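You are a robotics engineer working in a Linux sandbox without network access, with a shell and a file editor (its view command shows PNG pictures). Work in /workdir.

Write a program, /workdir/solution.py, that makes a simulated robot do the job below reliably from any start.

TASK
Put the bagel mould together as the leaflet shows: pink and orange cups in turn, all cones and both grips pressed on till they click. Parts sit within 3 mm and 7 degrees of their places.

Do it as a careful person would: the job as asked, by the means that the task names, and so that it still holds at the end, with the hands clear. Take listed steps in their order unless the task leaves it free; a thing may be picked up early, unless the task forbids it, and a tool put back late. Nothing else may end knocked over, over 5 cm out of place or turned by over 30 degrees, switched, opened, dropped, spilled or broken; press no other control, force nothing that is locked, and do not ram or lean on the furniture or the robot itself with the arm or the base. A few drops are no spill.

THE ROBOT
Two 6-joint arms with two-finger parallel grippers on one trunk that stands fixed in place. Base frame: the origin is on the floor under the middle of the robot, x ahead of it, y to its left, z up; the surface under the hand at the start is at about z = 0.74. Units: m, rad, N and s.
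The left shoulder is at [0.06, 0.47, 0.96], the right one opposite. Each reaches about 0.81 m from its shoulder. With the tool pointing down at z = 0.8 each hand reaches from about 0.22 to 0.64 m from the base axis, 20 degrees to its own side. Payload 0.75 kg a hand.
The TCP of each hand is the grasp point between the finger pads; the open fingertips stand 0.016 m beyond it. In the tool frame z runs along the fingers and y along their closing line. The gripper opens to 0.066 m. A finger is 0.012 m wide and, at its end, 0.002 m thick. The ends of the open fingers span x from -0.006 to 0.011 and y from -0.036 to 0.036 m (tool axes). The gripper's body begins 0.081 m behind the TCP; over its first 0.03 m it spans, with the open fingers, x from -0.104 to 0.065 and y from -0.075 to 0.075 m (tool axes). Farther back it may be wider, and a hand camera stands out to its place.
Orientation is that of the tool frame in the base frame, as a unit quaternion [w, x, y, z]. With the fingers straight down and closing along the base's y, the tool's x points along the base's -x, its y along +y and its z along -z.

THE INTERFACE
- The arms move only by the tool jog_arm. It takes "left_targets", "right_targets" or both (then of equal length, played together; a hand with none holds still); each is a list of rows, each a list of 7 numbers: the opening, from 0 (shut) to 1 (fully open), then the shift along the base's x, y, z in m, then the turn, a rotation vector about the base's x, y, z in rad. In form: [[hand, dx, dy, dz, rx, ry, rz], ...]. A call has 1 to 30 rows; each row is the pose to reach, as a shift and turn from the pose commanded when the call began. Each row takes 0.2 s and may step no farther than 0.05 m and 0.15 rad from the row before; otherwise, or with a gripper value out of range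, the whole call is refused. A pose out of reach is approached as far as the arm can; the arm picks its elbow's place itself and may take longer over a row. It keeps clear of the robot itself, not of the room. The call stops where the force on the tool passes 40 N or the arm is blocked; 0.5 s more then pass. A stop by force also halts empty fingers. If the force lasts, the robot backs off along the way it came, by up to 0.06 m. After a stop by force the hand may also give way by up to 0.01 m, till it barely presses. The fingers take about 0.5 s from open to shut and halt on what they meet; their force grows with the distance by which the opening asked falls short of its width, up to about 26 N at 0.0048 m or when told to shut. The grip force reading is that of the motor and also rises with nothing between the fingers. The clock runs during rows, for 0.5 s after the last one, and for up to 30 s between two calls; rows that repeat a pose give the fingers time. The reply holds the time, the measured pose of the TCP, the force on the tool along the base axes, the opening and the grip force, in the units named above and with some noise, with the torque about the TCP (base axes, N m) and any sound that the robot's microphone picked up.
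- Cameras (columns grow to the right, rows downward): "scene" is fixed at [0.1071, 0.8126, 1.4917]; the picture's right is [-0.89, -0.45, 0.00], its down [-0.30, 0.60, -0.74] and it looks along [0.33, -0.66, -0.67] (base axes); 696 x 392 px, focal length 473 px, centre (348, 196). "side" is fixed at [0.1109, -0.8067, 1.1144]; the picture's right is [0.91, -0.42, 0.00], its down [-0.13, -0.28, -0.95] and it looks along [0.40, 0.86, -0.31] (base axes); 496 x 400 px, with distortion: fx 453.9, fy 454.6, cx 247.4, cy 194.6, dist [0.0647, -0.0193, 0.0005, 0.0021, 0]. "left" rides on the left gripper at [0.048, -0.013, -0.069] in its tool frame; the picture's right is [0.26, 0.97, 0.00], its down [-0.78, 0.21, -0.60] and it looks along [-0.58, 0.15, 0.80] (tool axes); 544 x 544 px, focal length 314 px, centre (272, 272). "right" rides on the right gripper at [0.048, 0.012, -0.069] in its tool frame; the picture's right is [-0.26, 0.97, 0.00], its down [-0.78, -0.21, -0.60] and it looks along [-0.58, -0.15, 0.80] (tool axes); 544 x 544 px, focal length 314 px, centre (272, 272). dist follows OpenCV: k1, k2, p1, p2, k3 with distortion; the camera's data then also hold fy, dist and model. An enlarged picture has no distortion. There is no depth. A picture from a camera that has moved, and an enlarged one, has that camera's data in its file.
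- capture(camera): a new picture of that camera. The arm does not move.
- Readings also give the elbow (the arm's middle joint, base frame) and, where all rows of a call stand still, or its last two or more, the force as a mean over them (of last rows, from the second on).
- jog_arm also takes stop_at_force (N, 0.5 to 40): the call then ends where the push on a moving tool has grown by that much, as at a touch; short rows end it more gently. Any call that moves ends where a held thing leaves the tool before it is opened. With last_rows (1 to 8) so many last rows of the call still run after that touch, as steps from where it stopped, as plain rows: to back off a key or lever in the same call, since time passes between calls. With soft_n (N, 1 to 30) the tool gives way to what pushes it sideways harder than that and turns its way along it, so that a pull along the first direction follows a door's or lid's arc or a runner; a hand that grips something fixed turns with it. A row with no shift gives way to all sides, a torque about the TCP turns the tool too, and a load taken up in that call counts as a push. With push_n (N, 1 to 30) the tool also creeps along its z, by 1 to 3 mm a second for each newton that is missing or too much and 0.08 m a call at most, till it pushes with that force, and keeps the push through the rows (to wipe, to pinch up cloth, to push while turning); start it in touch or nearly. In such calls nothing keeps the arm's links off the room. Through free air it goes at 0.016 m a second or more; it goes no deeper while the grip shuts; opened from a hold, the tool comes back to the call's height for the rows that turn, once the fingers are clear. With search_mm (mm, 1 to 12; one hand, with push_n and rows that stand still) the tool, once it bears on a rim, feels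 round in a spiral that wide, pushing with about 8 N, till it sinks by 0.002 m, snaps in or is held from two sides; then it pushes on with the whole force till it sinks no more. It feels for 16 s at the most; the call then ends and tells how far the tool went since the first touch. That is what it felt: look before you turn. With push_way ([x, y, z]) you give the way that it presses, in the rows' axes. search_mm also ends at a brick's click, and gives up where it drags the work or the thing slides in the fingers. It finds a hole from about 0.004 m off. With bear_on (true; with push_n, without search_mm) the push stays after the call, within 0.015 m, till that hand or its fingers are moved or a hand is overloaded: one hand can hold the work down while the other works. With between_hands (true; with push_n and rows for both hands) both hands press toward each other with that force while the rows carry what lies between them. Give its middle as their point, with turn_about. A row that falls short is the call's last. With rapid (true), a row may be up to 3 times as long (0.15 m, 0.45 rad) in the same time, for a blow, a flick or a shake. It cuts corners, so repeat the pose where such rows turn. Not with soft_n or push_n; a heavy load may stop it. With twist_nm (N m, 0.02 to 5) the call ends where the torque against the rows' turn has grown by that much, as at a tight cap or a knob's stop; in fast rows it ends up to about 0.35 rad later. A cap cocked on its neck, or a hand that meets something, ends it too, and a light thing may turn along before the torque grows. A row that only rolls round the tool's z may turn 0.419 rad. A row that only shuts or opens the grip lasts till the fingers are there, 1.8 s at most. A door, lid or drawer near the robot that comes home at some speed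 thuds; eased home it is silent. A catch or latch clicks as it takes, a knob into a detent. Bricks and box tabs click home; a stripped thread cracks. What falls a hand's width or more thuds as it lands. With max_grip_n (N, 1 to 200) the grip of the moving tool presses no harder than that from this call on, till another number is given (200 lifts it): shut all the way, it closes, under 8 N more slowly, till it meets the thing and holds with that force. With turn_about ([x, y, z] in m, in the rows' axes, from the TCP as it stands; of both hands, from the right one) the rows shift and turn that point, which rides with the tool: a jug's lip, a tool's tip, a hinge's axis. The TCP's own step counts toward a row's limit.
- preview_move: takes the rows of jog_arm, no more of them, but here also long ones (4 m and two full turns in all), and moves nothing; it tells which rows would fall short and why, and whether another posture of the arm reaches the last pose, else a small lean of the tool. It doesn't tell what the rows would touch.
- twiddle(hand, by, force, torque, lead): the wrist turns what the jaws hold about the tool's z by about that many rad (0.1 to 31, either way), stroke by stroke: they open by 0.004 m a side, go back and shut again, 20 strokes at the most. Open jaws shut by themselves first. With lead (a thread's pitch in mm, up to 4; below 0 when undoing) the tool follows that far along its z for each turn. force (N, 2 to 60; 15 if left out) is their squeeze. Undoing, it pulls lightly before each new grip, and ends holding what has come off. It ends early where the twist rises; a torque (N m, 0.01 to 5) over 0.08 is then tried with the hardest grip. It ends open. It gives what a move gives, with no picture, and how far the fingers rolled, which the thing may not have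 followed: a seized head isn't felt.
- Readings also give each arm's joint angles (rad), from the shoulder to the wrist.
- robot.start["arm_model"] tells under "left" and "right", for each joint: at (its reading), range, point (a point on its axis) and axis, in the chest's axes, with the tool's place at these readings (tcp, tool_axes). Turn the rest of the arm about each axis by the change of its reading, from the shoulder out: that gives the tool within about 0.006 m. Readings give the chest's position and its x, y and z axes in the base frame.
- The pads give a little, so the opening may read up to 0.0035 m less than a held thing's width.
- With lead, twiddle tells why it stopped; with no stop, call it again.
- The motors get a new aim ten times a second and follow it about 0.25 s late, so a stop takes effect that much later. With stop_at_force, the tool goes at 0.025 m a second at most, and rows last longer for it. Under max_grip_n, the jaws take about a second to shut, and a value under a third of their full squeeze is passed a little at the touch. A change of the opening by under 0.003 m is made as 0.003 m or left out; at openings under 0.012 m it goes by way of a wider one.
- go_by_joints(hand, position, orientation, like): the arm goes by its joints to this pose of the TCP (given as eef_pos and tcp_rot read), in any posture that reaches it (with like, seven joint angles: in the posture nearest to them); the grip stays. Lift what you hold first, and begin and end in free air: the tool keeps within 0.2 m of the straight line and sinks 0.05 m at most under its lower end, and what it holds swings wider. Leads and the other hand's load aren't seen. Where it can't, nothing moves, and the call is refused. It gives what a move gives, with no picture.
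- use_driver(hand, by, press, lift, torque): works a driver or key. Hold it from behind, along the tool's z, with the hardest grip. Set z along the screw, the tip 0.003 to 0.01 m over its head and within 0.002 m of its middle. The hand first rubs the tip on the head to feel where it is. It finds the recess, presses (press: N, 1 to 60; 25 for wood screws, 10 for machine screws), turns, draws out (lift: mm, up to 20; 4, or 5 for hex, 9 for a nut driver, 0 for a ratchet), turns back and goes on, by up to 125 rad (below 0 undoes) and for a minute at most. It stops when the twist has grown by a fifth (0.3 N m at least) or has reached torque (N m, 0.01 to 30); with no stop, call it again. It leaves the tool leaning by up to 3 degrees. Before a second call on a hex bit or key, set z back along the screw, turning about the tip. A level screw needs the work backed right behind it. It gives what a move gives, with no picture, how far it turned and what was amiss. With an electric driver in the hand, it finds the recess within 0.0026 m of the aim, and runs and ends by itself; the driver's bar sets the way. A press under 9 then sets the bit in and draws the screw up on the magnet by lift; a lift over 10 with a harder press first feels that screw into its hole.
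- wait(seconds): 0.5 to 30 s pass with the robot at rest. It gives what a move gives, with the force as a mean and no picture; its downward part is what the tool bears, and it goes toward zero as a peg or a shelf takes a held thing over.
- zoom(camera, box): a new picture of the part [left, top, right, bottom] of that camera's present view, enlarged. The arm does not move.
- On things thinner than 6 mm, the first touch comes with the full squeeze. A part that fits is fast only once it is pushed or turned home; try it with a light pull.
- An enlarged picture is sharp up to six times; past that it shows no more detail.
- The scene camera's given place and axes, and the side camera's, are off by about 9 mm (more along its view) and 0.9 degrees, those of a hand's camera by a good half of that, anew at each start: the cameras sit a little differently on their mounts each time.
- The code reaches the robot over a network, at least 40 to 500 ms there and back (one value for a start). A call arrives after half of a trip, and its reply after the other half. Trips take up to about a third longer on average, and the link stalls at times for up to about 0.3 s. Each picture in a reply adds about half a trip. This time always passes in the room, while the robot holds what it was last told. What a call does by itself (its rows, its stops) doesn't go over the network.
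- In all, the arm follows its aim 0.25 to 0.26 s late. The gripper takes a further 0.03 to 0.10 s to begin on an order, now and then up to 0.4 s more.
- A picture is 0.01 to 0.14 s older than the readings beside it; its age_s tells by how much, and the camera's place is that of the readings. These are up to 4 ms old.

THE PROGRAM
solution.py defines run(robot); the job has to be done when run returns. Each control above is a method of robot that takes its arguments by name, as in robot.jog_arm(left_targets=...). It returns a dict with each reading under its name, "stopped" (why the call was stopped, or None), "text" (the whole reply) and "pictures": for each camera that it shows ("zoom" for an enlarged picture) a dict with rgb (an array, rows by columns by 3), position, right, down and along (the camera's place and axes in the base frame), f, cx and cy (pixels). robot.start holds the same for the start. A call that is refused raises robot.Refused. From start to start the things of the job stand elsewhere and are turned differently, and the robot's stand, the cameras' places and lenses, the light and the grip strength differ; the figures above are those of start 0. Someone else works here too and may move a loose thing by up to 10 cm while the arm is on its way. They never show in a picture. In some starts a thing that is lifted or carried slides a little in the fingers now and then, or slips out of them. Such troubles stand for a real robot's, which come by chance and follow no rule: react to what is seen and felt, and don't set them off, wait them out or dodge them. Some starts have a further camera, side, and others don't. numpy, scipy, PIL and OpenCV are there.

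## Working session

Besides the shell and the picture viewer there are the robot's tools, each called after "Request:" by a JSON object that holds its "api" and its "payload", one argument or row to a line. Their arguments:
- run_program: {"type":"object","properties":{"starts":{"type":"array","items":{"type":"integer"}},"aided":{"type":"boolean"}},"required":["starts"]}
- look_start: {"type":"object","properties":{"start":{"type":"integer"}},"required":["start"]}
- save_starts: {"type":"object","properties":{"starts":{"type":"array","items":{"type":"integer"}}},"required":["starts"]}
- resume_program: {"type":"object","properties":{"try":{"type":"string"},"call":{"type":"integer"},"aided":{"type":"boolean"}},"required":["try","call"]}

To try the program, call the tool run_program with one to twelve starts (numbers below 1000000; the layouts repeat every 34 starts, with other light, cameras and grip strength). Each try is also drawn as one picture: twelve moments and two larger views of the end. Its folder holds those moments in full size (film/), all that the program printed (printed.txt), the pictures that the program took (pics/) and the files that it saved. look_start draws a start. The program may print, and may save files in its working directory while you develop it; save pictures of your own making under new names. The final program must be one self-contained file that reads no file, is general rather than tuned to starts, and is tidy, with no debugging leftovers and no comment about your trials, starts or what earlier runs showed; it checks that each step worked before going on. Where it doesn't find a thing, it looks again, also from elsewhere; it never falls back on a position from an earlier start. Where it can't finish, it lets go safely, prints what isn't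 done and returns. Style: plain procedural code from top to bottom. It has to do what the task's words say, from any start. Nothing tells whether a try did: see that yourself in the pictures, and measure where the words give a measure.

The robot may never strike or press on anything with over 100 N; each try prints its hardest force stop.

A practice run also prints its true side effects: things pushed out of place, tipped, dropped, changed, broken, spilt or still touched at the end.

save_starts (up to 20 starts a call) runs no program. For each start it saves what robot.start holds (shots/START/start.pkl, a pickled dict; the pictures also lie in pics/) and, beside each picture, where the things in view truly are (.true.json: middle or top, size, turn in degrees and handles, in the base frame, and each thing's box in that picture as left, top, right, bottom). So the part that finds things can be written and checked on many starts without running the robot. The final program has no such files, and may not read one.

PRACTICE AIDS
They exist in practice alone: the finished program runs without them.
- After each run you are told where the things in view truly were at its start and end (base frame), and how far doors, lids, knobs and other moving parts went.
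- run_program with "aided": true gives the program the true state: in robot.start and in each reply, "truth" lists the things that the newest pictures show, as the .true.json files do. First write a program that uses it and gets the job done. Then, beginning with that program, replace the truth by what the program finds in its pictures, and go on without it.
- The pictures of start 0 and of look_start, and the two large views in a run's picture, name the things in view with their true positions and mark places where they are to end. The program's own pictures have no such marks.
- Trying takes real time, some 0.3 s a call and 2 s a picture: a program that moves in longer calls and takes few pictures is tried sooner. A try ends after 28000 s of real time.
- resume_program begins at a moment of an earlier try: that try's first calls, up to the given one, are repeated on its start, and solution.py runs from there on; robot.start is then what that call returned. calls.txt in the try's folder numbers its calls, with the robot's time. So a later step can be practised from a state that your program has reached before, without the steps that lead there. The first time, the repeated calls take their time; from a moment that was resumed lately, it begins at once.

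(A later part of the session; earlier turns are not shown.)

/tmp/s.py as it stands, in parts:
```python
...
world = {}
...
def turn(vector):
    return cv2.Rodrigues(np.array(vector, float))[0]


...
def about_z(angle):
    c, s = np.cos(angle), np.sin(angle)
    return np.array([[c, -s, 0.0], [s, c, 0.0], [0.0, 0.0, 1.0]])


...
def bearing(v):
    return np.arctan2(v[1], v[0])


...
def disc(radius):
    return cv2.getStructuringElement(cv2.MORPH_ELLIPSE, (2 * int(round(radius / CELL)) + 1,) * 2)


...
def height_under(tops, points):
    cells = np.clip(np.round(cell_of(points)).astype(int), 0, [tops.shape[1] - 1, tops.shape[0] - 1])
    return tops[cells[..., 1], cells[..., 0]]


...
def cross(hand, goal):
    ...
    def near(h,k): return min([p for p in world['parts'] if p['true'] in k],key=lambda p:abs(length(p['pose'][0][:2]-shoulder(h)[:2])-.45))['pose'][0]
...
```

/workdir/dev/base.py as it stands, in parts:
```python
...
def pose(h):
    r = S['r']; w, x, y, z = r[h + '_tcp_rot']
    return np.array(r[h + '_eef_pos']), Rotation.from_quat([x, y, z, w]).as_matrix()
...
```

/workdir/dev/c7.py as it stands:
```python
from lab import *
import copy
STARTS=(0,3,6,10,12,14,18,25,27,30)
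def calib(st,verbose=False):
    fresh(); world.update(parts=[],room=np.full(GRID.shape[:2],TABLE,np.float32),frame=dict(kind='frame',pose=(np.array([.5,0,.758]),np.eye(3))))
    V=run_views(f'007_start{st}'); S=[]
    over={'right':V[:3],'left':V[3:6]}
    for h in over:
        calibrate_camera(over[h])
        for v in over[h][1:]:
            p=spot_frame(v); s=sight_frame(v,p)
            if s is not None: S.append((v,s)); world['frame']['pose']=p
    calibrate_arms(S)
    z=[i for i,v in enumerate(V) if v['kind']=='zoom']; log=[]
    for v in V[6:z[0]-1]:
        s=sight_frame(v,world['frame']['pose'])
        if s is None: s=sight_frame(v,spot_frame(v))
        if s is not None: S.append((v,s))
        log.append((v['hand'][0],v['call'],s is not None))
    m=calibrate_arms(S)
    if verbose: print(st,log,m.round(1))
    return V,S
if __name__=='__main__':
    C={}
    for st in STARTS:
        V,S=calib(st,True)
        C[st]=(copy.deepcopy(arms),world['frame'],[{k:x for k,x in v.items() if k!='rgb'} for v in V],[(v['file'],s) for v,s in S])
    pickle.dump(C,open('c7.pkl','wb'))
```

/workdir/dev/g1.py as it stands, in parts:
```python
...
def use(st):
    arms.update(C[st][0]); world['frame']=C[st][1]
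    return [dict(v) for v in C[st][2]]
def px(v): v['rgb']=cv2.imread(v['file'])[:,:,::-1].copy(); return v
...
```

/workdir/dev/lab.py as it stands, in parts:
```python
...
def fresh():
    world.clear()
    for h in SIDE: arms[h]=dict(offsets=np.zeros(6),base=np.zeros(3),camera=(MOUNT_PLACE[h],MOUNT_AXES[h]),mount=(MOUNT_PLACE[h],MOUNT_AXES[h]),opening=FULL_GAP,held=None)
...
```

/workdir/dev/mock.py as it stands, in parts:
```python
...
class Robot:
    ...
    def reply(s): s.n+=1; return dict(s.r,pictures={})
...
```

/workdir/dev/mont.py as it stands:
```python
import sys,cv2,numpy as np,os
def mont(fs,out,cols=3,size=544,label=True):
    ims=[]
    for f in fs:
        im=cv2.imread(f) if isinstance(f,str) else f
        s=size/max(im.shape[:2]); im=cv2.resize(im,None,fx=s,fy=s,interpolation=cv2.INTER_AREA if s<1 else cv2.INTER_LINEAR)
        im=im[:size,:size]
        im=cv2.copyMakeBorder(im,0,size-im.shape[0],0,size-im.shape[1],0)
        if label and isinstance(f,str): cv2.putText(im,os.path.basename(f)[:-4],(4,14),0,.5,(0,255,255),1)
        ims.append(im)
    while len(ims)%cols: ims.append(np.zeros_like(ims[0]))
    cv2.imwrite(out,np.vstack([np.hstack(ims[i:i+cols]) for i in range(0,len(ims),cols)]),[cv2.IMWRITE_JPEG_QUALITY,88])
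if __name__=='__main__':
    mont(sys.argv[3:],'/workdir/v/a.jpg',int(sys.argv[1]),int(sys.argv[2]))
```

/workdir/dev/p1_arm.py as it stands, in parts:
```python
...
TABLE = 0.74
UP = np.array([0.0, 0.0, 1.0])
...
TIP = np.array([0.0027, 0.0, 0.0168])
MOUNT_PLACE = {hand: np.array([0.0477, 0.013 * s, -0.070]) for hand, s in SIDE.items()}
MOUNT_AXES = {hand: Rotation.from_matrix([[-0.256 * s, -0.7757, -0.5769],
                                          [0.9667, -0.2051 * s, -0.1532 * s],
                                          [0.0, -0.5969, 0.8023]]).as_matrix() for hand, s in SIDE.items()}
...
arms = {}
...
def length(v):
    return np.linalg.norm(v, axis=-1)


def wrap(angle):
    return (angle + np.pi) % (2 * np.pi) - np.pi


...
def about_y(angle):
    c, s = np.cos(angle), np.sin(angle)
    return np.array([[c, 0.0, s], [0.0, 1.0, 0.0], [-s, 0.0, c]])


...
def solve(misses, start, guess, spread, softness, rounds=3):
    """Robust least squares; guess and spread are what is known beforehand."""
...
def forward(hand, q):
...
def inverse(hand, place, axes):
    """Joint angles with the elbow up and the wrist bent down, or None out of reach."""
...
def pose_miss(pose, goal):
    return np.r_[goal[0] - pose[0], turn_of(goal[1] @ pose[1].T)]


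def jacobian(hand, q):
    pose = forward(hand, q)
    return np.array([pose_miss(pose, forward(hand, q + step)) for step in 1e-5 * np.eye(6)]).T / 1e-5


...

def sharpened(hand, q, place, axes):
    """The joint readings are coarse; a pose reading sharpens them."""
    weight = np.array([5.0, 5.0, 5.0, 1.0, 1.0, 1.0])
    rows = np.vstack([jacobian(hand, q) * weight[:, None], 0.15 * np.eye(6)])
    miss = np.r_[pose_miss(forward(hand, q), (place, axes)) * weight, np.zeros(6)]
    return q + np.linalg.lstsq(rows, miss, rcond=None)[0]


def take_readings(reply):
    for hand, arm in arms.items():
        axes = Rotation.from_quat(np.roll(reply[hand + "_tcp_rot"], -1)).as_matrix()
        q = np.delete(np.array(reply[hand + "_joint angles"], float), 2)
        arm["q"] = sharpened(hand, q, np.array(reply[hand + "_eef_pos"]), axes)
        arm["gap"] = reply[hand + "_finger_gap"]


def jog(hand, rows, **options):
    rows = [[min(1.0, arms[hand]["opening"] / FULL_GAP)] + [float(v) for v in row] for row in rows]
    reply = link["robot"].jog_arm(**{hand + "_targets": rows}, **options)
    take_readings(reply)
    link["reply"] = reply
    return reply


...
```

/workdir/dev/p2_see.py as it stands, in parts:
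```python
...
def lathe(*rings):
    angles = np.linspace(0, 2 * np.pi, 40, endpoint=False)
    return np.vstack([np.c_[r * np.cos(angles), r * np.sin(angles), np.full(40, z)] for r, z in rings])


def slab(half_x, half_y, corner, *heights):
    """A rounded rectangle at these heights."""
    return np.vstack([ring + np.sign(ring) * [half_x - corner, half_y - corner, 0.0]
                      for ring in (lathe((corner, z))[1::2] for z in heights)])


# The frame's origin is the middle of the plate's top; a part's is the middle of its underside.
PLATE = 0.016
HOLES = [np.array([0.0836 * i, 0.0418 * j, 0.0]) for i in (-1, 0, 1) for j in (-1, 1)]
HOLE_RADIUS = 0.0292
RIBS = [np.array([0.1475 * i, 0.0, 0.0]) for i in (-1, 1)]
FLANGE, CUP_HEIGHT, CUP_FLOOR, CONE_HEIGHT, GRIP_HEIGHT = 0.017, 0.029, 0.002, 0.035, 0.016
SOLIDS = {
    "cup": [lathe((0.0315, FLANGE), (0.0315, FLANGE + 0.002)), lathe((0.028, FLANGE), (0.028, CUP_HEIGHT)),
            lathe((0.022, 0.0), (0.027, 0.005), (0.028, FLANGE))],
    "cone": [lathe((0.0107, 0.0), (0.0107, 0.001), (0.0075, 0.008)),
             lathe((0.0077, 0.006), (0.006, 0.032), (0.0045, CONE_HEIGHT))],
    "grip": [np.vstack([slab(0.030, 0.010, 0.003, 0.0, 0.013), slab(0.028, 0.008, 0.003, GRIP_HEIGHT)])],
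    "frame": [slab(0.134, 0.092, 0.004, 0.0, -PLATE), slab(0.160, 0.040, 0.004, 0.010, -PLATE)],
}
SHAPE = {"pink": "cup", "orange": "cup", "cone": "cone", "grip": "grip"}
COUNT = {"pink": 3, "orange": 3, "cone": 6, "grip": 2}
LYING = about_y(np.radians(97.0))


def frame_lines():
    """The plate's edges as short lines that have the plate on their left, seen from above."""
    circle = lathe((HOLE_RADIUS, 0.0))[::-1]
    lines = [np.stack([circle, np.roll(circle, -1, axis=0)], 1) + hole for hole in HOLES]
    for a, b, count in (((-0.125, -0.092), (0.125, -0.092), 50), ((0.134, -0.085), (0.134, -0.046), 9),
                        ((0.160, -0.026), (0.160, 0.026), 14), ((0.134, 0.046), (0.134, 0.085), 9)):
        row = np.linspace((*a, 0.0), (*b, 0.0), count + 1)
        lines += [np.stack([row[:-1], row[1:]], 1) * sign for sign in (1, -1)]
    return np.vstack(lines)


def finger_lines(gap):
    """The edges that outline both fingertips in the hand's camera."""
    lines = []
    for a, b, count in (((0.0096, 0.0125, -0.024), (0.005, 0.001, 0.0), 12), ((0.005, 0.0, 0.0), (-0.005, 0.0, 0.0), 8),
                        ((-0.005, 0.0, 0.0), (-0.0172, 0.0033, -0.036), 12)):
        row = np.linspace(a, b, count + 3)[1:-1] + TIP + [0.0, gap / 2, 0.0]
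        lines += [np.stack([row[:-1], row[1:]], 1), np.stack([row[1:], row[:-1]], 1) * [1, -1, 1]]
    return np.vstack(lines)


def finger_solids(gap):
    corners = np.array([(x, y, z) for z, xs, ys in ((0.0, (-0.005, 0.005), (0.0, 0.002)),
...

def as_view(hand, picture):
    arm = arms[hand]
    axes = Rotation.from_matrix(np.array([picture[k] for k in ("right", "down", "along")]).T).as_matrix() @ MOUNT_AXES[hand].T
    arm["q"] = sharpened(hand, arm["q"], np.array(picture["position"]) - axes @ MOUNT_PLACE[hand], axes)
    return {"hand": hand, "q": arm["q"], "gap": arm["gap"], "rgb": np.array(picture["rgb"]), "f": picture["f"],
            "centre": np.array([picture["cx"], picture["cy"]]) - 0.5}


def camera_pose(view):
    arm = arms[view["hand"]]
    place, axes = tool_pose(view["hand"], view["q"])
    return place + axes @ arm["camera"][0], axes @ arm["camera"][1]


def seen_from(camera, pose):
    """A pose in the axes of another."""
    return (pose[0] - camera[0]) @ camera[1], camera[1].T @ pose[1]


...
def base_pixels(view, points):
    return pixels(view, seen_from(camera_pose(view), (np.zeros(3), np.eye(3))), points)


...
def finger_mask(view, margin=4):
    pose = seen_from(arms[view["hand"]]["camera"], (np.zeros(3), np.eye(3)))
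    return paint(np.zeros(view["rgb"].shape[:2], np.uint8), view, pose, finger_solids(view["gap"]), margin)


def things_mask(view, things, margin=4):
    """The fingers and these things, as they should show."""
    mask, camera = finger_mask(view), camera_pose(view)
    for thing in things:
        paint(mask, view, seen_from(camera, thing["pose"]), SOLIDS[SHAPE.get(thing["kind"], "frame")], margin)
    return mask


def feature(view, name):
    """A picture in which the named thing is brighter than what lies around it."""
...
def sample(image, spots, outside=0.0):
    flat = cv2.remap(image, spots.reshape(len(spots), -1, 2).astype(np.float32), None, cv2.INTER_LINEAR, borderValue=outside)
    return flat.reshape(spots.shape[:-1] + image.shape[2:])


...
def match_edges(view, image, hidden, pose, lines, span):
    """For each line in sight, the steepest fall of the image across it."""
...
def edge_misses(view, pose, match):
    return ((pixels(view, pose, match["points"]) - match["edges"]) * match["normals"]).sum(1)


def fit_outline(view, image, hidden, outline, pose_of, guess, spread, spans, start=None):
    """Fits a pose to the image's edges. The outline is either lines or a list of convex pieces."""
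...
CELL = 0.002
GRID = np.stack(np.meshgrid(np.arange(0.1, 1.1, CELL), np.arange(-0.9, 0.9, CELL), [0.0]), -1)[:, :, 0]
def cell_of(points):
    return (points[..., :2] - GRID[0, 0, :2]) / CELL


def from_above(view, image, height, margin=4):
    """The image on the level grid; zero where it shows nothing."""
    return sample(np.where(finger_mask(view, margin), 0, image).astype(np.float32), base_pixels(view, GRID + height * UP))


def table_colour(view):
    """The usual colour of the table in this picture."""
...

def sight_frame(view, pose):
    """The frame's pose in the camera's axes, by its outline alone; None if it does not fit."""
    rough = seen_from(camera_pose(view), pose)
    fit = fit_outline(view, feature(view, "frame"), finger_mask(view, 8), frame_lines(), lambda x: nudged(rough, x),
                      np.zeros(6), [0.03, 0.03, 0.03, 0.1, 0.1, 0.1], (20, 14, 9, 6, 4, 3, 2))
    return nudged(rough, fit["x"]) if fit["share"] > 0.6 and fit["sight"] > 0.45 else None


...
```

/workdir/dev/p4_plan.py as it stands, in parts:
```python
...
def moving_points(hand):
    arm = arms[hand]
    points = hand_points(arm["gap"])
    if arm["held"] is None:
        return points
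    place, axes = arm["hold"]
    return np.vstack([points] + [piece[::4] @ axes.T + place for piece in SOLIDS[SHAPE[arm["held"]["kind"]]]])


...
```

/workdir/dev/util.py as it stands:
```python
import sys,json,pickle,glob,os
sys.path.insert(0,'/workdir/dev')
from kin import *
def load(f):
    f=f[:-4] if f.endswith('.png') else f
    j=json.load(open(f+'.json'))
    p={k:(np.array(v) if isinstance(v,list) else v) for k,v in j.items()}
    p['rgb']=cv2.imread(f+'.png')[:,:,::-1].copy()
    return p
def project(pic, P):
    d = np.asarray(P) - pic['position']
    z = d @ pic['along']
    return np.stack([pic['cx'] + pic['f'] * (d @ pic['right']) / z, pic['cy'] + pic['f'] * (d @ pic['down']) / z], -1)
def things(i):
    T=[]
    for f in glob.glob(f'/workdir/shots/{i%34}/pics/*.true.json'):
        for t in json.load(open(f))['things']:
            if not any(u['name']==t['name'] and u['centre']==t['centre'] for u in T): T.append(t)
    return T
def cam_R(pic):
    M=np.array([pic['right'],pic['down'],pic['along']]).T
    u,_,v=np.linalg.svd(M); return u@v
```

View /workdir/v/a.jpg

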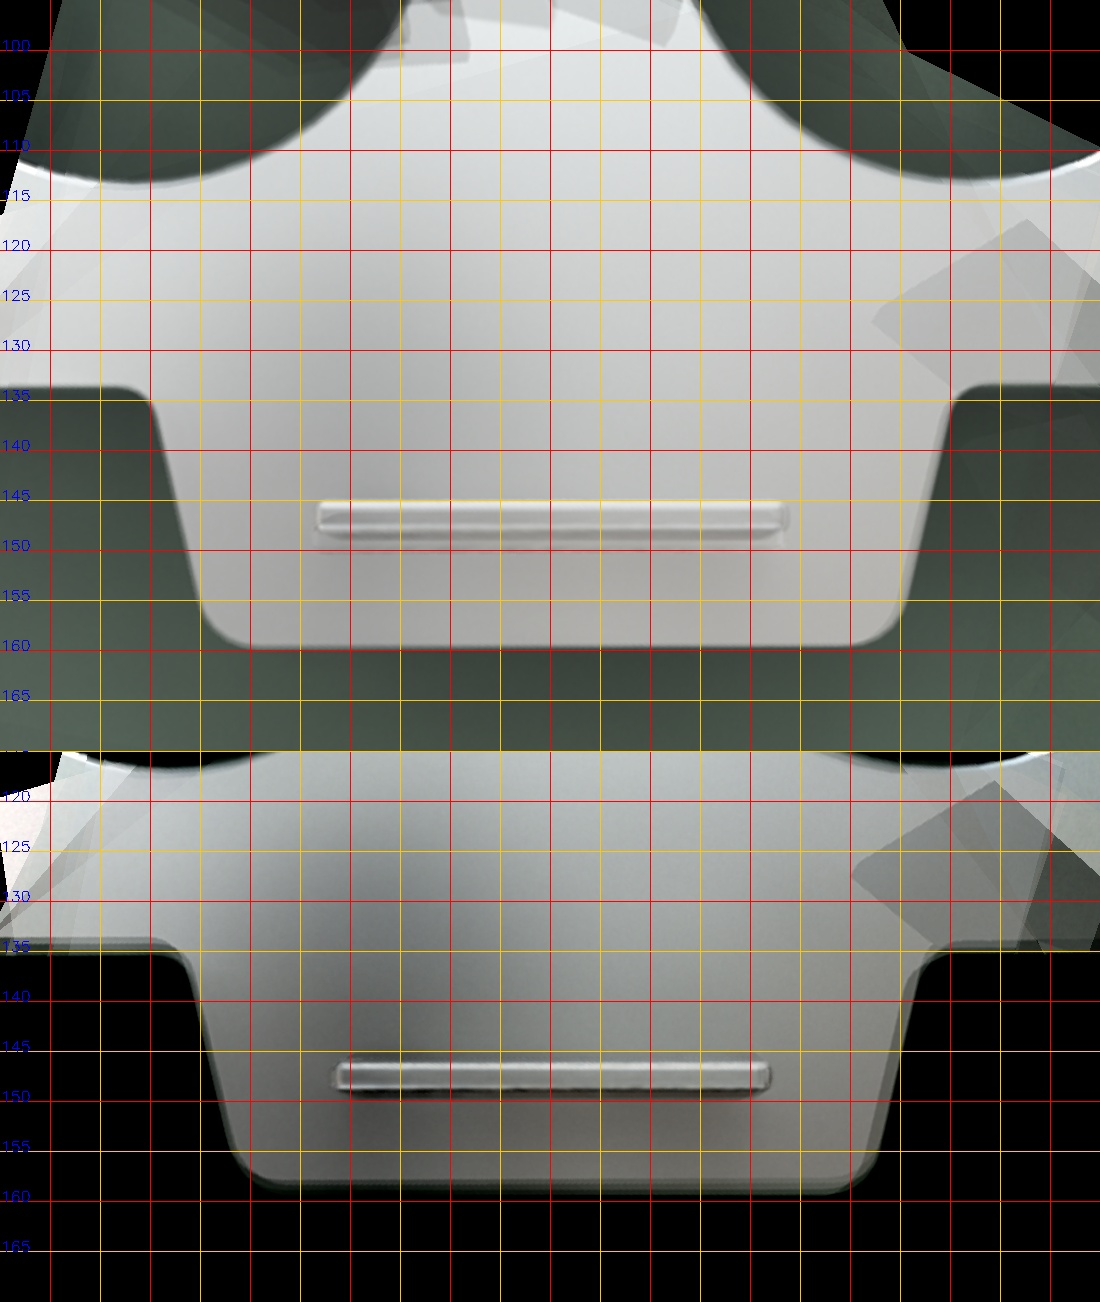

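```bash
cd /workdir/dev; python3 - <<'E'
s=open('p2_see.py').read()
a=s.index("PLATE = 0.016"); b=s.index("def finger_lines")
s=s[:a]+'''PLATE = 0.016
HOLES = [np.array([0.0836 * i, 0.0418 * j, 0.0]) for i in (-1, 0, 1) for j in (-1, 1)]
HOLE_RADIUS = 0.0296
RIBS = [np.array([0.1476 * i, 0.0, 0.0]) for i in (-1, 1)]
FLANGE, CUP_HEIGHT, CUP_FLOOR, CONE_HEIGHT, GRIP_HEIGHT = 0.0138, 0.0285, 0.003, 0.035, 0.0142
SOLIDS = {
    "cup": [lathe((0.0324, FLANGE), (0.0327, FLANGE + 0.0013), (0.0324, FLANGE + 0.0026)),
            lathe((0.0292, FLANGE), (0.0292, CUP_HEIGHT - 0.0008), (0.0286, CUP_HEIGHT)),
            lathe((0.02, 0.0), (0.026, 0.0034), (0.029, 0.0084), (0.029, FLANGE))],
    "cone": [lathe((0.0102, 0.0), (0.0107, 0.0006), (0.0079, 0.007)), lathe((0.008, 0.007), (0.0069, 0.018)),
             lathe((0.0069, 0.018), (0.0067, 0.032), (0.0054, 0.034), (0.002, CONE_HEIGHT))],
    "grip": [np.vstack([slab(0.030, 0.010, 0.0028, 0.0, 0.012), slab(0.0274, 0.0074, 0.0028, GRIP_HEIGHT)])],
    "frame": [slab(0.1336, 0.0918, 0.004, 0.0, -PLATE), slab(0.1596, 0.038, 0.004, 0.0, -0.004)]
             + [slab(0.002, 0.022, 0.001, 0.0, 0.01) + rib for rib in RIBS],
}
SHAPE = {"pink": "cup", "orange": "cup", "cone": "cone", "grip": "grip", "frame": "frame"}
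COUNT = {"pink": 3, "orange": 3, "cone": 6, "grip": 2}
MIDDLE = {"cup": 0.016, "cone": 0.0155, "grip": 0.007}
LYING = about_y(np.radians(96.5))


def solids(thing):
    return SOLIDS[SHAPE[thing["kind"]]]


def middle(part):
    return part["pose"][0] + MIDDLE[SHAPE[part["kind"]]] * part["pose"][1][:, 2]


def resting(shape, spot, axes, level=TABLE):
    """The pose in which a part with these axes rests on a level, its middle over the spot."""
    lowest = min((piece @ axes[2]).min() for piece in SOLIDS[shape])
    return np.r_[spot[:2] - MIDDLE[shape] * axes[:2, 2], level - lowest], axes


def frame_lines():
    """The plate's edges as short lines that have the plate on their left, seen from above."""
    circle = lathe((HOLE_RADIUS, 0.0))[::-1]
    lines = [np.stack([circle, np.roll(circle, -1, axis=0)], 1) + hole for hole in HOLES]
    for a, b, count in (((-0.125, -0.0918), (0.125, -0.0918), 50), ((0.1336, -0.085), (0.1336, -0.045), 12),
                        ((0.137, -0.0395), (0.154, -0.0354), 7), ((0.1597, -0.029), (0.1597, 0.029), 20),
                        ((0.154, 0.0354), (0.137, 0.0395), 7), ((0.1336, 0.045), (0.1336, 0.085), 12)):
        row = np.linspace((*a, 0.0), (*b, 0.0), count + 1)
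        lines += [np.stack([row[:-1], row[1:]], 1) * sign for sign in (1, -1)]
    return np.vstack(lines)


'''+s[b:]
s=s.replace('SOLIDS[SHAPE.get(thing["kind"], "frame")]','solids(thing)')
open('p2_see.py','w').write(s)
s=open('p4_plan.py').read()
s=s.replace('SOLIDS[SHAPE.get(thing["kind"], "frame")]','solids(thing)').replace('SOLIDS[SHAPE[arm["held"]["kind"]]]','solids(arm["held"])')
open('p4_plan.py','w').write(s)
s=open('p1_arm.py').read()
a=s.index("def sharpened"); b=s.index("def jog(")
s=s[:a]+'''def take_readings(reply):
    for hand, arm in arms.items():
        arm["q"] = np.delete(np.array(reply[hand + "_joint angles"], float), 2)
        arm["gap"] = reply[hand + "_finger_gap"]


'''+s[b:]
open('p1_arm.py','w').write(s)
s=open('p2_see.py').read()
a=s.index("def as_view"); b=s.index("def camera_pose")
s=s[:a]+'''def as_view(hand, picture):
    """A picture with the joint readings at its moment, as the camera's given pose tells them."""
    arm = arms[hand]
    axes = Rotation.from_matrix(np.array([picture[k] for k in ("right", "down", "along")]).T).as_matrix() @ MOUNT_AXES[hand].T
    weight = np.repeat([4.0, 1.0], 3)
    miss = pose_miss(forward(hand, arm["q"]), (np.array(picture["position"]) - axes @ MOUNT_PLACE[hand], axes)) * weight
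    rows = jacobian(hand, arm["q"]) * weight[:, None]
    q = arm["q"] + np.linalg.solve(rows.T @ rows + np.eye(6), rows.T @ miss)
    return {"hand": hand, "q": q, "gap": arm["gap"], "rgb": np.array(picture["rgb"]), "f": picture["f"],
            "centre": np.array([picture["cx"], picture["cy"]]) - 0.5}


'''+s[b:]
open('p2_see.py','w').write(s)
E
cat > a7.py <<'E'
from lab import *
# how do picture poses differ from the last joint readings
D=[]
for st in (0,3,6,10,12,14,18,25,27,30):
    L=pickle.load(open(f'/workdir/runs/007_start{st}/log.pkl','rb')); fresh()
    for name,kw,r in L:
        if name=='capture':
            h=kw['camera']; p=r['pictures'][h]; axes=Rotation.from_matrix(np.array([p[k] for k in ("right","down","along")]).T).as_matrix()@MOUNT_AXES[h].T
            q=inverse(h,np.array(p['position'])-axes@MOUNT_PLACE[h],axes); pl,ax=forward(h,arms[h]['q'])
            m=pose_miss((pl,ax),(np.array(p['position'])-axes@MOUNT_PLACE[h],axes)); D.append(np.r_[h=='left',m[:3]@ax,m[3:]@ax,wrap(q-arms[h]['q'])])
        elif name!='zoom': take_readings(r)
D=np.array(D)
for k in (0,1): print((np.median(D[D[:,0]==k,1:],0)*1e3).round(2),(D[D[:,0]==k,1:].std(0)*1e3).round(2))
E
python3 a7.py; timeout 300 python3 c7.py
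```

```text
[-0.28 -0.43  0.43 -0.47 -0.65  0.64  1.39  1.29 -1.35  0.01 -0.09  1.8 ] [0.86 0.67 0.68 1.47 1.42 1.48 1.8  3.05 5.17 1.7  3.13 2.24]
[ 0.32  0.33 -0.05  0.31 -0.62 -0.59  0.35 -1.39  1.75  0.1  -0.67  0.7 ] [0.48 0.4  0.48 1.54 1.63 1.67 1.17 1.69 3.01 1.67 2.22 1.92]
0 [('l', 17, True), ('l', 19, True), ('l', 22, True), ('r', 26, True)] [1.9 0.3 1.  0.7 0.1]
3 [('l', 17, True), ('l', 19, True), ('l', 21, True), ('l', 23, True), ('l', 25, True), ('r', 29, True), ('r', 32, True)] [1.1 1.5 1.3 0.5 1.4 1.1 1.  0.7 0.8]
6 [('l', 17, True), ('l', 20, False), ('r', 24, True), ('r', 26, True), ('r', 28, True), ('r', 30, True), ('r', 32, True)] [2.2 2.1 1.3 1.8 0.5 1.1 0.7 0.4]
10 [('l', 17, True), ('r', 20, True), ('r', 22, True)] [2.2 3.  1.7 0.9 0.8]
12 [('l', 17, True), ('l', 19, True), ('l', 21, True), ('l', 23, True), ('l', 25, True), ('r', 29, True), ('r', 32, False)] [2.5 1.8 0.6 0.7 0.5 0.6 0.9 1.1]
14 [('l', 17, True), ('l', 19, True), ('l', 21, True), ('l', 23, True), ('l', 25, True), ('r', 29, True)] [1.5 1.3 0.9 0.4 0.9 0.5 0.7 1.4]
18 [('l', 17, True), ('l', 19, True), ('l', 21, True), ('l', 23, True), ('r', 27, True), ('r', 29, True), ('r', 31, True), ('r', 33, True)] [3.5 1.7 0.6 0.6 1.2 0.5 1.5 0.8 2.4 1.7]
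25 [('l', 17, True), ('r', 20, True), ('r', 22, True), ('r', 24, True), ('r', 26, True), ('r', 28, True)] [2.  4.2 1.  0.9 0.6 0.4 0.8 0.9]
27 [('l', 17, True), ('l', 20, False), ('r', 24, True), ('r', 26, True), ('r', 28, True), ('r', 30, True), ('r', 32, True)] [2.2 1.8 1.1 0.7 0.5 0.4 0.6 0.5]
30 [('l', 17, True), ('l', 19, False), ('l', 21, True), ('l', 23, True), ('l', 25, False), ('r', 29, False), ('r', 31, True), ('r', 33, True), ('r', 35, True), ('r', 37, True)] [0.9 2.5 3.  0.4 0.7 0.6 0.5 0.6 1. ]
```

```bash
cd /workdir/dev; python3 - <<'E'
s=open('p2_see.py').read()
a=s.index("def frame_lines"); b=s.index("def finger_lines")
s=s[:a]+'''def frame_lines(pose):
    """The plate's edges as a camera sees them: short lines that have the plate on their left."""
    def facing(lines):
        sight, out = -pose[0] @ pose[1] - lines.mean(1), np.cross(lines[:, 1] - lines[:, 0], UP)
        return (sight * out).sum(1) / length(out) / length(sight)

    circle = lathe((HOLE_RADIUS, 0.0))[::-1]
    holes = np.vstack([np.stack([circle, np.roll(circle, -1, axis=0)], 1) + hole for hole in HOLES])
    holes[facing(holes) > 0, :, 2] = -0.002
    lines = [holes]
    for a, b, count, skirt in (((-0.125, -0.0918), (0.125, -0.0918), 50, True), ((0.1336, -0.085), (0.1336, -0.045), 12, True),
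                               ((0.137, -0.0395), (0.154, -0.0354), 7, False), ((0.1597, -0.029), (0.1597, 0.029), 20, False),
                               ((0.154, 0.0354), (0.137, 0.0395), 7, False), ((0.1336, 0.045), (0.1336, 0.085), 12, True)):
        row = np.linspace((*a, 0.0), (*b, 0.0), count + 1)
        both = np.vstack([np.stack([row[:-1], row[1:]], 1) * sign for sign in (1, -1)])
        lines.append(both[facing(both) < 0.04] if skirt else both)
    return np.vstack(lines)


'''+s[b:]
s=s.replace("finger_mask(view, 8), frame_lines(), lambda","finger_mask(view, 8), frame_lines(rough), lambda").replace("+ np.eye(6), rows.T @ miss)","+ 0.3 * np.eye(6), rows.T @ miss)").replace("HOLE_RADIUS = 0.0296","HOLE_RADIUS = 0.0297")
open('p2_see.py','w').write(s)
s=open('p1_arm.py').read().replace("0.013 * s","0.0126 * s"); open('p1_arm.py','w').write(s)
E
cat > g6.py <<'E'
from c7 import *
for st in (3,6,12,27,30):
    V,S=calib(st); out=[]
    for v,s in S:
        L=frame_lines(s); m=match_edges(v,feature(v,'frame'),finger_mask(v,8),s,L,3); e=edge_misses(v,s,m); P=m['points']; hole=np.min([length(P[:,:2]-h[:2]) for h in HOLES],0)<.031
        out.append((np.median(e[hole&(P[:,2]<0)]),np.median(e[hole&(P[:,2]==0)]),np.median(e[~hole]),np.exp(-(e/1.2)**2).sum()/m['sought']))
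    print(st,len(S),np.array(out).T.round(2))
E
timeout 300 python3 g6.py; timeout 300 python3 c7.py
```

```text
3 9 [[-0.49 -0.95 -0.75 -0.56 -0.69 -0.7  -0.75 -0.37 -0.39]
 [-0.34 -0.42 -0.29 -0.23 -0.3  -0.25 -0.26 -0.21 -0.46]
 [-0.22 -0.13 -0.16 -0.09 -0.24 -0.15 -0.14 -0.12 -0.09]
 [ 0.87  0.81  0.82  0.85  0.84  0.81  0.83  0.9   0.85]]
6 8 [[-1.09 -0.86 -0.57 -1.09 -0.75 -0.96 -0.95 -0.91]
 [-0.6  -0.4  -0.25 -0.4  -0.18 -0.42 -0.5  -0.3 ]
 [-0.1  -0.1  -0.1  -0.09 -0.11 -0.07 -0.13 -0.16]
 [ 0.75  0.83  0.88  0.74  0.82  0.78  0.76  0.78]]
12 8 [[-0.45 -1.01 -0.67 -0.56 -0.67 -0.7  -0.65 -0.39]
 [-0.46 -0.45 -0.39 -0.16 -0.42 -0.43 -0.32 -0.15]
 [-0.1  -0.1  -0.09 -0.17 -0.1  -0.09 -0.05 -0.04]
 [ 0.87  0.79  0.85  0.87  0.87  0.84  0.84  0.9 ]]
27 8 [[-0.99 -1.63 -1.34 -0.77 -0.52 -0.65 -0.72 -0.83]
 [-0.65 -0.65 -0.28 -0.44 -0.21 -0.48 -0.17 -0.35]
 [-0.13 -0.1  -0.13 -0.08 -0.12 -0.13 -0.31 -0.1 ]
 [ 0.77  0.66  0.7   0.78  0.86  0.82  0.79  0.8 ]]
30 11 [[-0.5  -1.67 -1.11 -1.12 -1.46 -1.4  -1.42 -0.24 -0.44 -0.3  -0.51]
 [-0.37 -0.38 -0.51 -0.44 -0.29 -0.43 -0.48 -0.04 -0.25 -0.17 -0.26]
 [-0.12 -0.07 -0.11 -0.04 -0.13 -0.15 -0.16 -0.1  -0.12 -0.15 -0.18]
 [ 0.9   0.66  0.67  0.7   0.7   0.69  0.64  0.93  0.92  0.91  0.88]]
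0 [('l', 17, True), ('l', 19, True), ('l', 22, True), ('r', 26, True)] [1.3 0.4 0.6 0.5 0.1]
3 [('l', 17, True), ('l', 19, True), ('l', 21, True), ('l', 23, True), ('l', 25, True), ('r', 29, True), ('r', 32, True)] [1.8 1.3 1.3 0.4 1.4 1.6 0.6 0.9 0.6]
6 [('l', 17, True), ('l', 20, False), ('r', 24, True), ('r', 26, True), ('r', 28, True), ('r', 30, True), ('r', 32, True)] [1.9 2.1 1.4 1.  0.5 0.9 0.7 0.8]
10 [('l', 17, True), ('r', 20, True), ('r', 22, True)] [1.3 0.5 0.2 0.7 0.6]
12 [('l', 17, True), ('l', 19, True), ('l', 21, True), ('l', 23, True), ('l', 25, True), ('r', 29, True), ('r', 32, False)] [2.1 1.6 0.4 0.7 0.6 0.6 0.8 1. ]
14 [('l', 17, True), ('l', 19, True), ('l', 21, True), ('l', 23, True), ('l', 25, True), ('r', 29, True)] [0.9 0.9 0.7 0.6 1.  0.6 0.6 0.6]
18 [('l', 17, True), ('l', 19, True), ('l', 21, True), ('l', 23, True), ('r', 27, True), ('r', 29, True), ('r', 31, True), ('r', 33, True)] [2.4 1.4 0.4 0.5 1.  0.8 0.7 0.8 0.6 0.5]
25 [('l', 17, True), ('r', 20, True), ('r', 22, True), ('r', 24, True), ('r', 26, True), ('r', 28, True)] [1.6 1.5 1.2 0.8 0.4 0.5 0.4 0.8]
27 [('l', 17, True), ('l', 20, False), ('r', 24, True), ('r', 26, True), ('r', 28, True), ('r', 30, True), ('r', 32, True)] [2.1 2.  1.2 0.7 0.5 0.3 0.6 0.6]
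30 [('l', 17, True), ('l', 19, True), ('l', 21, True), ('l', 23, True), ('l', 25, True), ('r', 29, False), ('r', 31, True), ('r', 33, True), ('r', 35, True), ('r', 37, True)] [0.5 1.3 2.1 0.3 0.5 0.5 1.  0.7 0.4 0.5 0.3]
```

```bash
cd /workdir/dev; sed -i 's/holes\[facing(holes) > 0, :, 2\] = -0.002/holes[facing(holes) > 0, :, 2] = -0.003/; s/HOLE_RADIUS = 0.0297/HOLE_RADIUS = 0.0295/; s/fit\["sight"\] > 0.45/fit["sight"] > 0.38/' p2_see.py; timeout 300 python3 c7.py | cut -c1-200; python3 mont.py 6 330 $(for s in 0 10 14 27; do ls ../runs/007_start$s/pics/*.png | grep -v 000_ | head -6; done)
```

```text
0 [('l', 17, True), ('l', 19, False), ('l', 22, True), ('r', 26, False)] [205.9  25.4  39.5  37.8]
3 [('l', 17, True), ('l', 19, True), ('l', 21, True), ('l', 23, True), ('l', 25, True), ('r', 29, True), ('r', 32, True)] [1.1 1.4 1.2 0.5 1.  0.9 0.6 1.3 0.9]
6 [('l', 17, True), ('l', 20, True), ('r', 24, True), ('r', 26, True), ('r', 28, True), ('r', 30, True), ('r', 32, True)] [1.4 1.5 1.  0.6 1.1 0.7 0.9 0.5 0.4]
10 [('l', 17, True), ('r', 20, True), ('r', 22, True)] [0.9 0.5 0.4 0.8 1. ]
12 [('l', 17, True), ('l', 19, True), ('l', 21, True), ('l', 23, True), ('l', 25, True), ('r', 29, True), ('r', 32, True)] [1.7 1.  0.5 0.3 0.5 0.6 0.7 1.2 1.4]
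14 [('l', 17, True), ('l', 19, True), ('l', 21, True), ('l', 23, True), ('l', 25, True), ('r', 29, True)] [1.2 0.6 0.7 0.8 1.  0.5 0.9 0.9]
18 [('l', 17, True), ('l', 19, True), ('l', 21, True), ('l', 23, True), ('r', 27, True), ('r', 29, True), ('r', 31, True), ('r', 33, True)] [2.  0.9 0.7 0.6 1.  0.7 0.9 0.9 0.8 0.3]
25 [('l', 17, True), ('r', 20, True), ('r', 22, True), ('r', 24, True), ('r', 26, True), ('r', 28, True)] [1.4 1.7 1.1 0.8 0.4 0.4 0.6 0.5]
27 [('l', 17, True), ('l', 20, True), ('r', 24, True), ('r', 26, True), ('r', 28, True), ('r', 30, True), ('r', 32, True)] [1.5 2.1 0.8 0.9 0.9 0.5 0.2 0.6 0.6]
30 [('l', 17, True), ('l', 19, True), ('l', 21, True), ('l', 23, True), ('l', 25, True), ('r', 29, True), ('r', 31, True), ('r', 33, True), ('r', 35, True), ('r', 37, True)] [0.5 1.  1.  0.4 0.4 0.6 1
```

View /workdir/v/a.jpg

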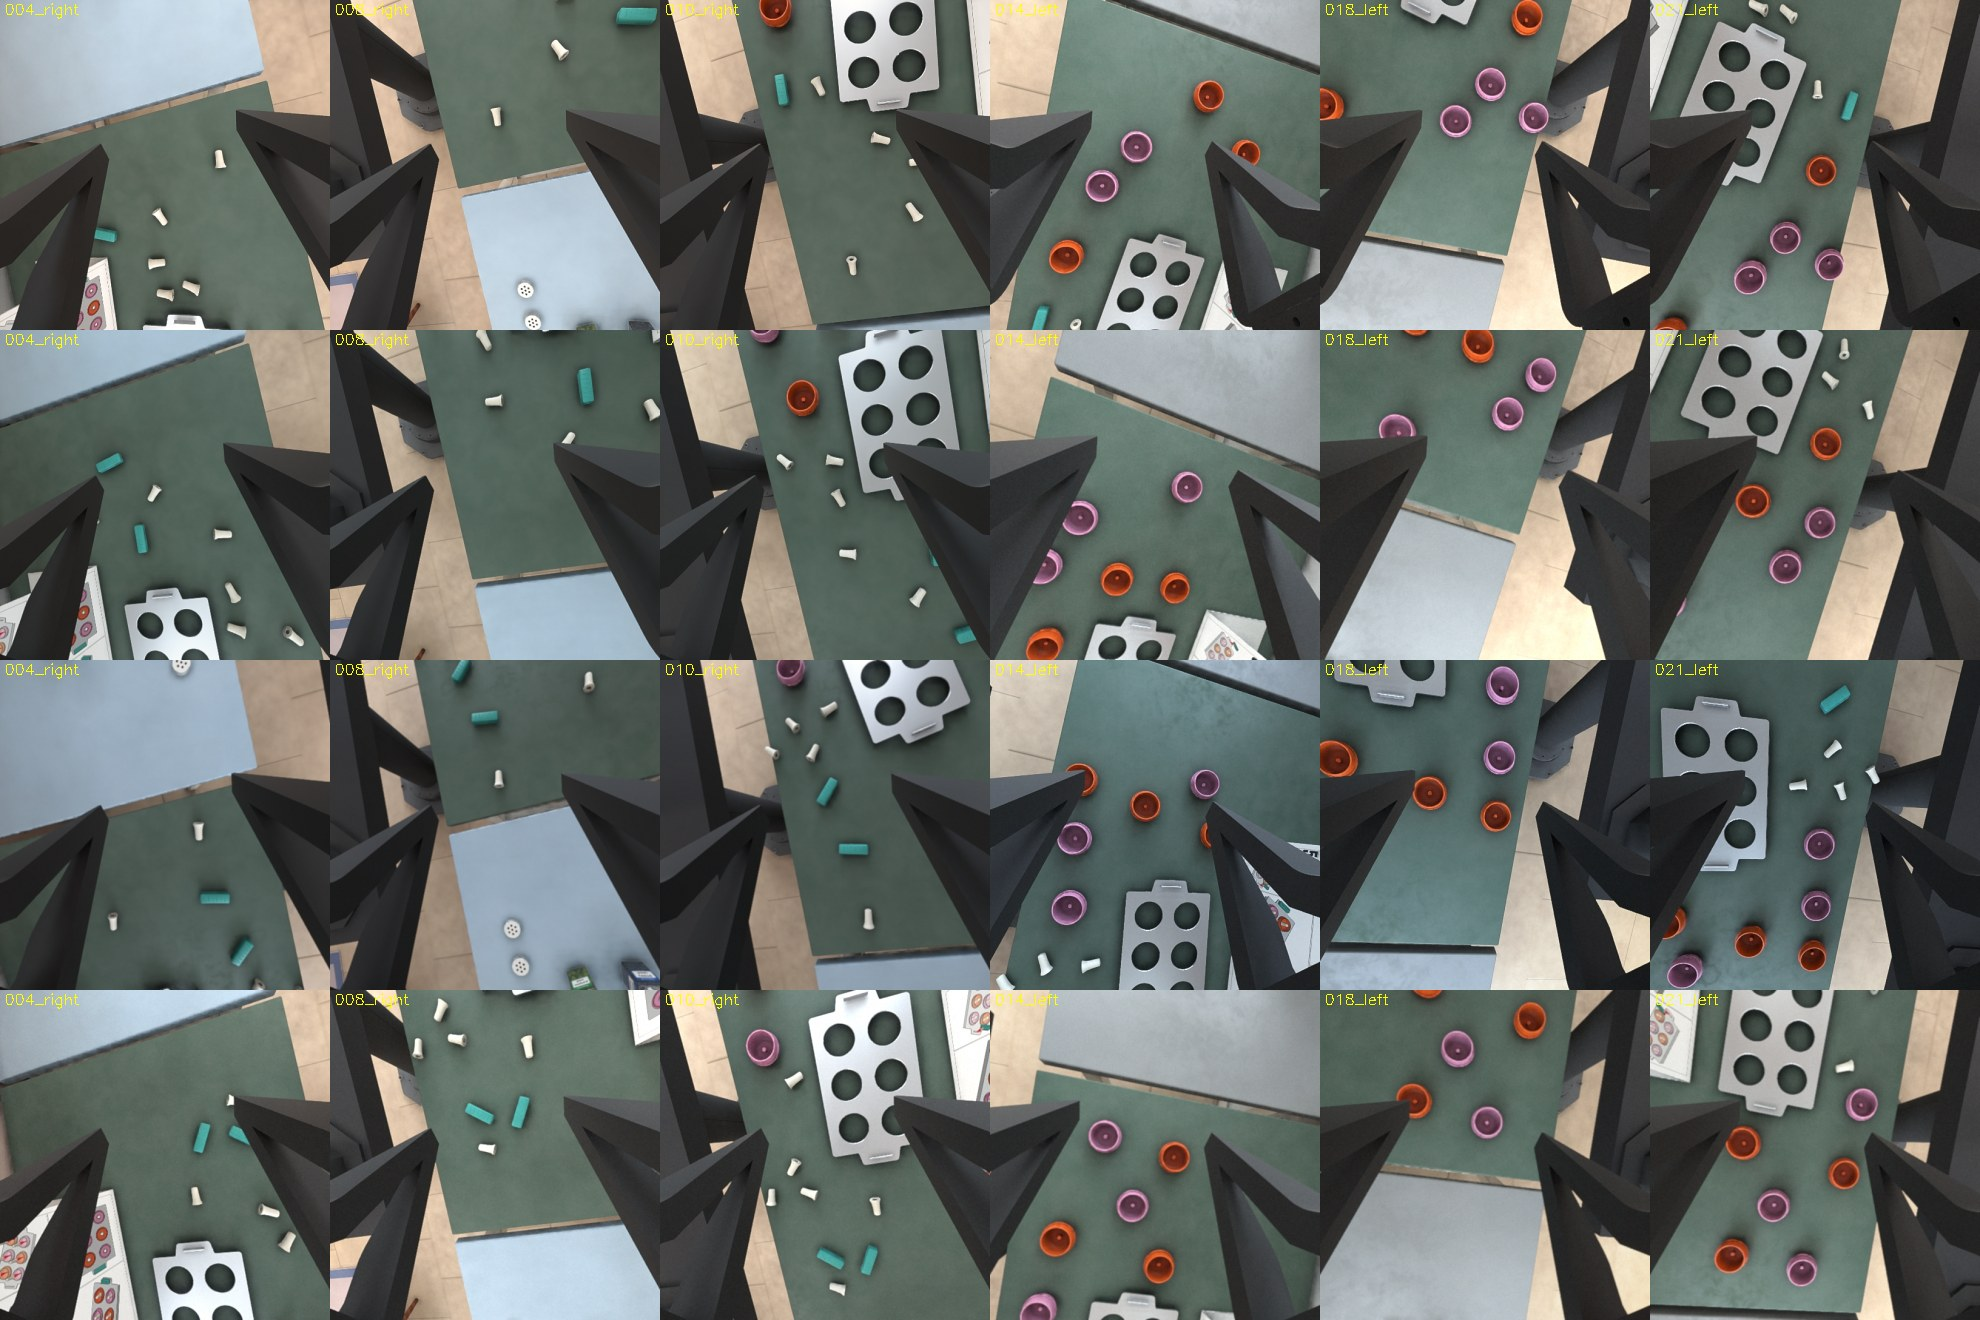

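```bash
cd /workdir/dev; python3 - <<'E'
s=open('p2_see.py').read()
s=s.replace('def sight_frame(view, pose):','def sight_frame(view, pose, sight=0.55):').replace('fit["sight"] > 0.38','fit["sight"] > sight')
open('p2_see.py','w').write(s)
s=open('c7.py').read()
s=s.replace("s=sight_frame(v,world['frame']['pose'])","s=sight_frame(v,world['frame']['pose'],.38)").replace(".758",".756")
open('c7.py','w').write(s)
E
cat > p3_find.py <<'E'


# ---------------------------------------------------------------- finding things

def over_table(view, name):
    """By how much each pixel exceeds the table in a feature."""
    return feature(view, name) - feature({"rgb": table_colour(view)[None, None]}, name)[0, 0]


def largest_patch(mask, radius):
    _, labels, stats, _ = cv2.connectedComponentsWithStats(cv2.morphologyEx(mask.astype(np.uint8), cv2.MORPH_OPEN, disc(radius)))
    return (labels == 1 + stats[1:, cv2.CC_STAT_AREA].argmax()).astype(np.uint8) if len(stats) > 1 else labels.astype(np.uint8)


def map_room(views):
    """Maps the table's top, and the leaflet as a steep slope that begins at its foot."""
    bare, bright = np.zeros((2,) + GRID.shape[:2])
    for view in views:
        light, (r, g, b) = over_table(view, "frame"), table_colour(view)
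        rgb = cv2.blur(view["rgb"].astype(np.float32), (5, 5))
        green = (2 * rgb[..., 1] - rgb[..., 0] - rgb[..., 2]) / (rgb.sum(2) + 30) > 0.5 * (2 * g - r - b) / (r + g + b + 30)
        bare += from_above(view, np.where(green & (abs(light) < 0.6), 1.0, -0.5), TABLE, 12)
        white = (light > 0.6) & (feature(view, "cup") < 0.5) & (things_mask(view, [world["frame"]], 8) == 0)
        bright += from_above(view, np.where(white, 1.0, -0.5), TABLE, 12)
    top = largest_patch(bare > 0, 0.012)
    world["table"] = cv2.fillConvexPoly(top, cv2.convexHull(cv2.findNonZero(top)), 1)
    leaflet = largest_patch((bright > 0) & (GRID[..., 0] > 0.55) & (world["table"] > 0), 0.012)
    depth = np.cumsum(np.maximum.accumulate(leaflet, axis=1), axis=1) * CELL
    world["room"] = cv2.dilate((TABLE + np.minimum(3.0 * depth, 0.3)).astype(np.float32), disc(0.012))


def part_mask(view, shape):
    if shape == "cone":
        return (over_table(view, shape) > 0.6) & (things_mask(view, [world["frame"]] + placed_parts(), 5) == 0)
    return feature(view, shape) > {"cup": 0.5, "grip": 1.35}[shape]


def placed_parts():
    return [seat["part"] for seat in world["seats"] if seat["part"] is not None]


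def blobs(view, mask, shape):
    """The middle and the bearing of each patch on the table that is about as large as such a part."""
    shrink, least, most = {"cup": (0.014, 4e-4, 4e-3), "cone": (0.002, 1e-4, 1.2e-3), "grip": (0.004, 3e-4, 2.5e-3)}[shape]
    plan = (from_above(view, mask, TABLE + 0.012, 2) > 0.5).astype(np.uint8)
    plan = cv2.erode(cv2.morphologyEx(plan, cv2.MORPH_CLOSE, disc(shrink / 3)), disc(shrink))
    _, labels, stats, _ = cv2.connectedComponentsWithStats(plan)
    for label in np.flatnonzero((stats[:, cv2.CC_STAT_AREA] * CELL ** 2 > least) & (stats[:, cv2.CC_STAT_AREA] * CELL ** 2 < most)):
        points = GRID[labels == label]
        spot = points.mean(0)
        if height_under(world["table"], spot) and height_under(world["room"], spot) < TABLE + 0.05:
            yield spot, bearing(np.linalg.eigh(np.cov(points[:, :2].T))[1][:, 1])


def spans_for(view, pose, slack):
    """Search widths in pixels, from this many metres down to the finest."""
    return np.round(np.geomspace(np.clip(slack * view["f"] / pose[0][2], 3, 30), 2, 5))


def fit_part(view, shape, pose, spread, slack, hidden, image=None):
    """Fits a part's outline near a pose; spread tells how far it may be off, along and about the base axes."""
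    camera, pivot = camera_pose(view), MIDDLE[shape] * pose[1][:, 2]

    def moved(x):
        return pose[0] + x[:3] + pivot - turn(x[3:]) @ pivot, turn(x[3:]) @ pose[1]

    fit = fit_outline(view, feature(view, shape) if image is None else image, hidden, SOLIDS[shape], lambda x: seen_from(camera, moved(x)),
                      np.zeros(6), spread, spans_for(view, seen_from(camera, pose), slack))
    return dict(fit, pose=moved(fit["x"]))


def find_parts(view, shape, near=None):
    """The parts of one shape that lie or stand on the table in this picture."""
    image, hidden, found = feature(view, shape), finger_mask(view), []
    for spot, yaw in blobs(view, part_mask(view, shape), shape):
        if near is not None and length(spot[:2] - near[:2]) > 0.13 or any(length(spot[:2] - middle(part)[:2]) < 0.02 for part in placed_parts()):
            continue
        attitudes = [about_z(yaw)] + ([about_z(yaw) @ LYING, about_z(yaw + np.pi) @ LYING] if shape == "cone" else [])
        fit = max((fit_part(view, shape, resting(shape, spot, axes), [0.006, 0.006, 0.002, 1e-4, 1e-4, 0.3], 0.005, hidden, image)
                   for axes in attitudes), key=lambda fit: fit["share"])
        if fit["share"] > 0.5 and fit["sight"] > 0.6:
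            part = {"kind": shape, "pose": fit["pose"], "merit": fit["share"] * fit["sight"]}
            if shape == "cup":
                _, g, b = np.median(sample(view["rgb"], base_pixels(view, lathe((0.02, 0.02)) + fit["pose"][0])[None])[0], axis=0)
                part["kind"] = "pink" if b > 0.85 * g else "orange"
            found.append(part)
    return found
E
timeout 300 python3 c7.py | cut -c1-50 | head -2; cat > g7.py <<'E'
from g1 import *
KIND={'pink ring cup':'pink','orange ring cup':'orange','centre cone':'cone','end grip':'grip'}
ims=[]
for st in C:
    V=[px(v) for v in use(st) if v['kind']=='capture']; world['seats']=[]; world['parts']=[]; t0=time.time(); map_room(V[:6])
    im=np.dstack([world['table']*60,world['table']*100,np.clip((world['room']-TABLE)*850,0,255)]).astype(np.uint8)
    T=things(st); off=world['frame']['pose'][0]-[t for t in T if t['name']=='mould frame'][0]['centre']
    for t in T:
        if t['name']=='leaflet':
            R=about_z(np.radians(t['yaw'])); P=np.array([[-.21,-.096,0],[.21,-.096,0],[.21,.096,0],[-.21,.096,0]])@R.T+t['centre']; cv2.polylines(im,[cell_of(P).astype(np.int32)],True,(255,255,255))
    seen={}; bad=[]; err=[]
    for k,v in enumerate(V):
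        for shape in ('cup','cone','grip'):
            for p in find_parts(v,shape):
                c=middle(p); d=[length(c[:2]-off[:2]-t['centre'][:2]) if KIND.get(t['name'])==p['kind'] else 9 for t in T]; i=int(np.argmin(d))
                cv2.circle(im,tuple(cell_of(c).astype(int)),3,(255,255,0) if d[i]<.015 else (0,0,255),-1)
                if d[i]>.015: bad.append((k,p['kind'],c[:2].round(2).tolist(),round(p['merit'],2)))
                else:
                    if k<6: seen[i]=1
                    err.append((d[i],p['merit']))
                    if shape=='cone' and (p['pose'][1][2,2]>.5 or abs(wrap(bearing(p['pose'][1][:,2])-np.radians(T[i]['yaw'])))>.25): bad.append((k,'dir',round(p['pose'][1][2,2]),round(np.degrees(wrap(bearing(p['pose'][1][:,2])-np.radians(T[i]['yaw']))))))
    print(st,'seen',len(seen),'n',len(err),'err',(np.percentile([e[0] for e in err],[50,100])*1e3).round(1),'merit',np.percentile([e[1] for e in err],[0,10,50]).round(2),bad,round(time.time()-t0))
    ims.append(im)
cv2.imwrite('/workdir/v/a.jpg',cv2.resize(np.vstack([np.hstack(ims[:5]),np.hstack(ims[5:])]),None,fx=.6,fy=.6,interpolation=cv2.INTER_AREA))
E
timeout 500 python3 g7.py | cut -c1-600
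```

```text
0 [('l', 17, False), ('l', 19, False), ('l', 22, T
3 [('l', 17, True), ('l', 19, True), ('l', 21, TruTraceback (most recent call last):
  File "/workdir/dev/g7.py", line 22, in <module>
    print(st,'seen',len(seen),'n',len(err),'err',(np.percentile([e[0] for e in err],[50,100])*1e3).round(1),'merit',np.percentile([e[1] for e in err],[0,10,50]).round(2),bad,round(time.time()-t0))
                                                  ~~~~~~~~~~~~~^^^^^^^^^^^^^^^^^^^^^^^^^^^^^^
    return _quantile_unchecked(
        a, q, axis, out, overwrite_input, method, keepdims, weights)
    return _ureduce(a,
                    func=_quantile_ureduce_func,
    ...<5 lines>...
                    overwrite_input=overwrite_input,
                    method=method)
    r = func(a, **kwargs)
    result = _quantile(arr,
                       quantiles=q,
    ...<2 lines>...
                       out=out,
                       weights=wgt)
    slices_having_nans = np.isnan(arr[-1, ...])
                                  ~~~^^^^^^^^^
IndexError: index -1 is out of bounds for axis 0 with size 0
```

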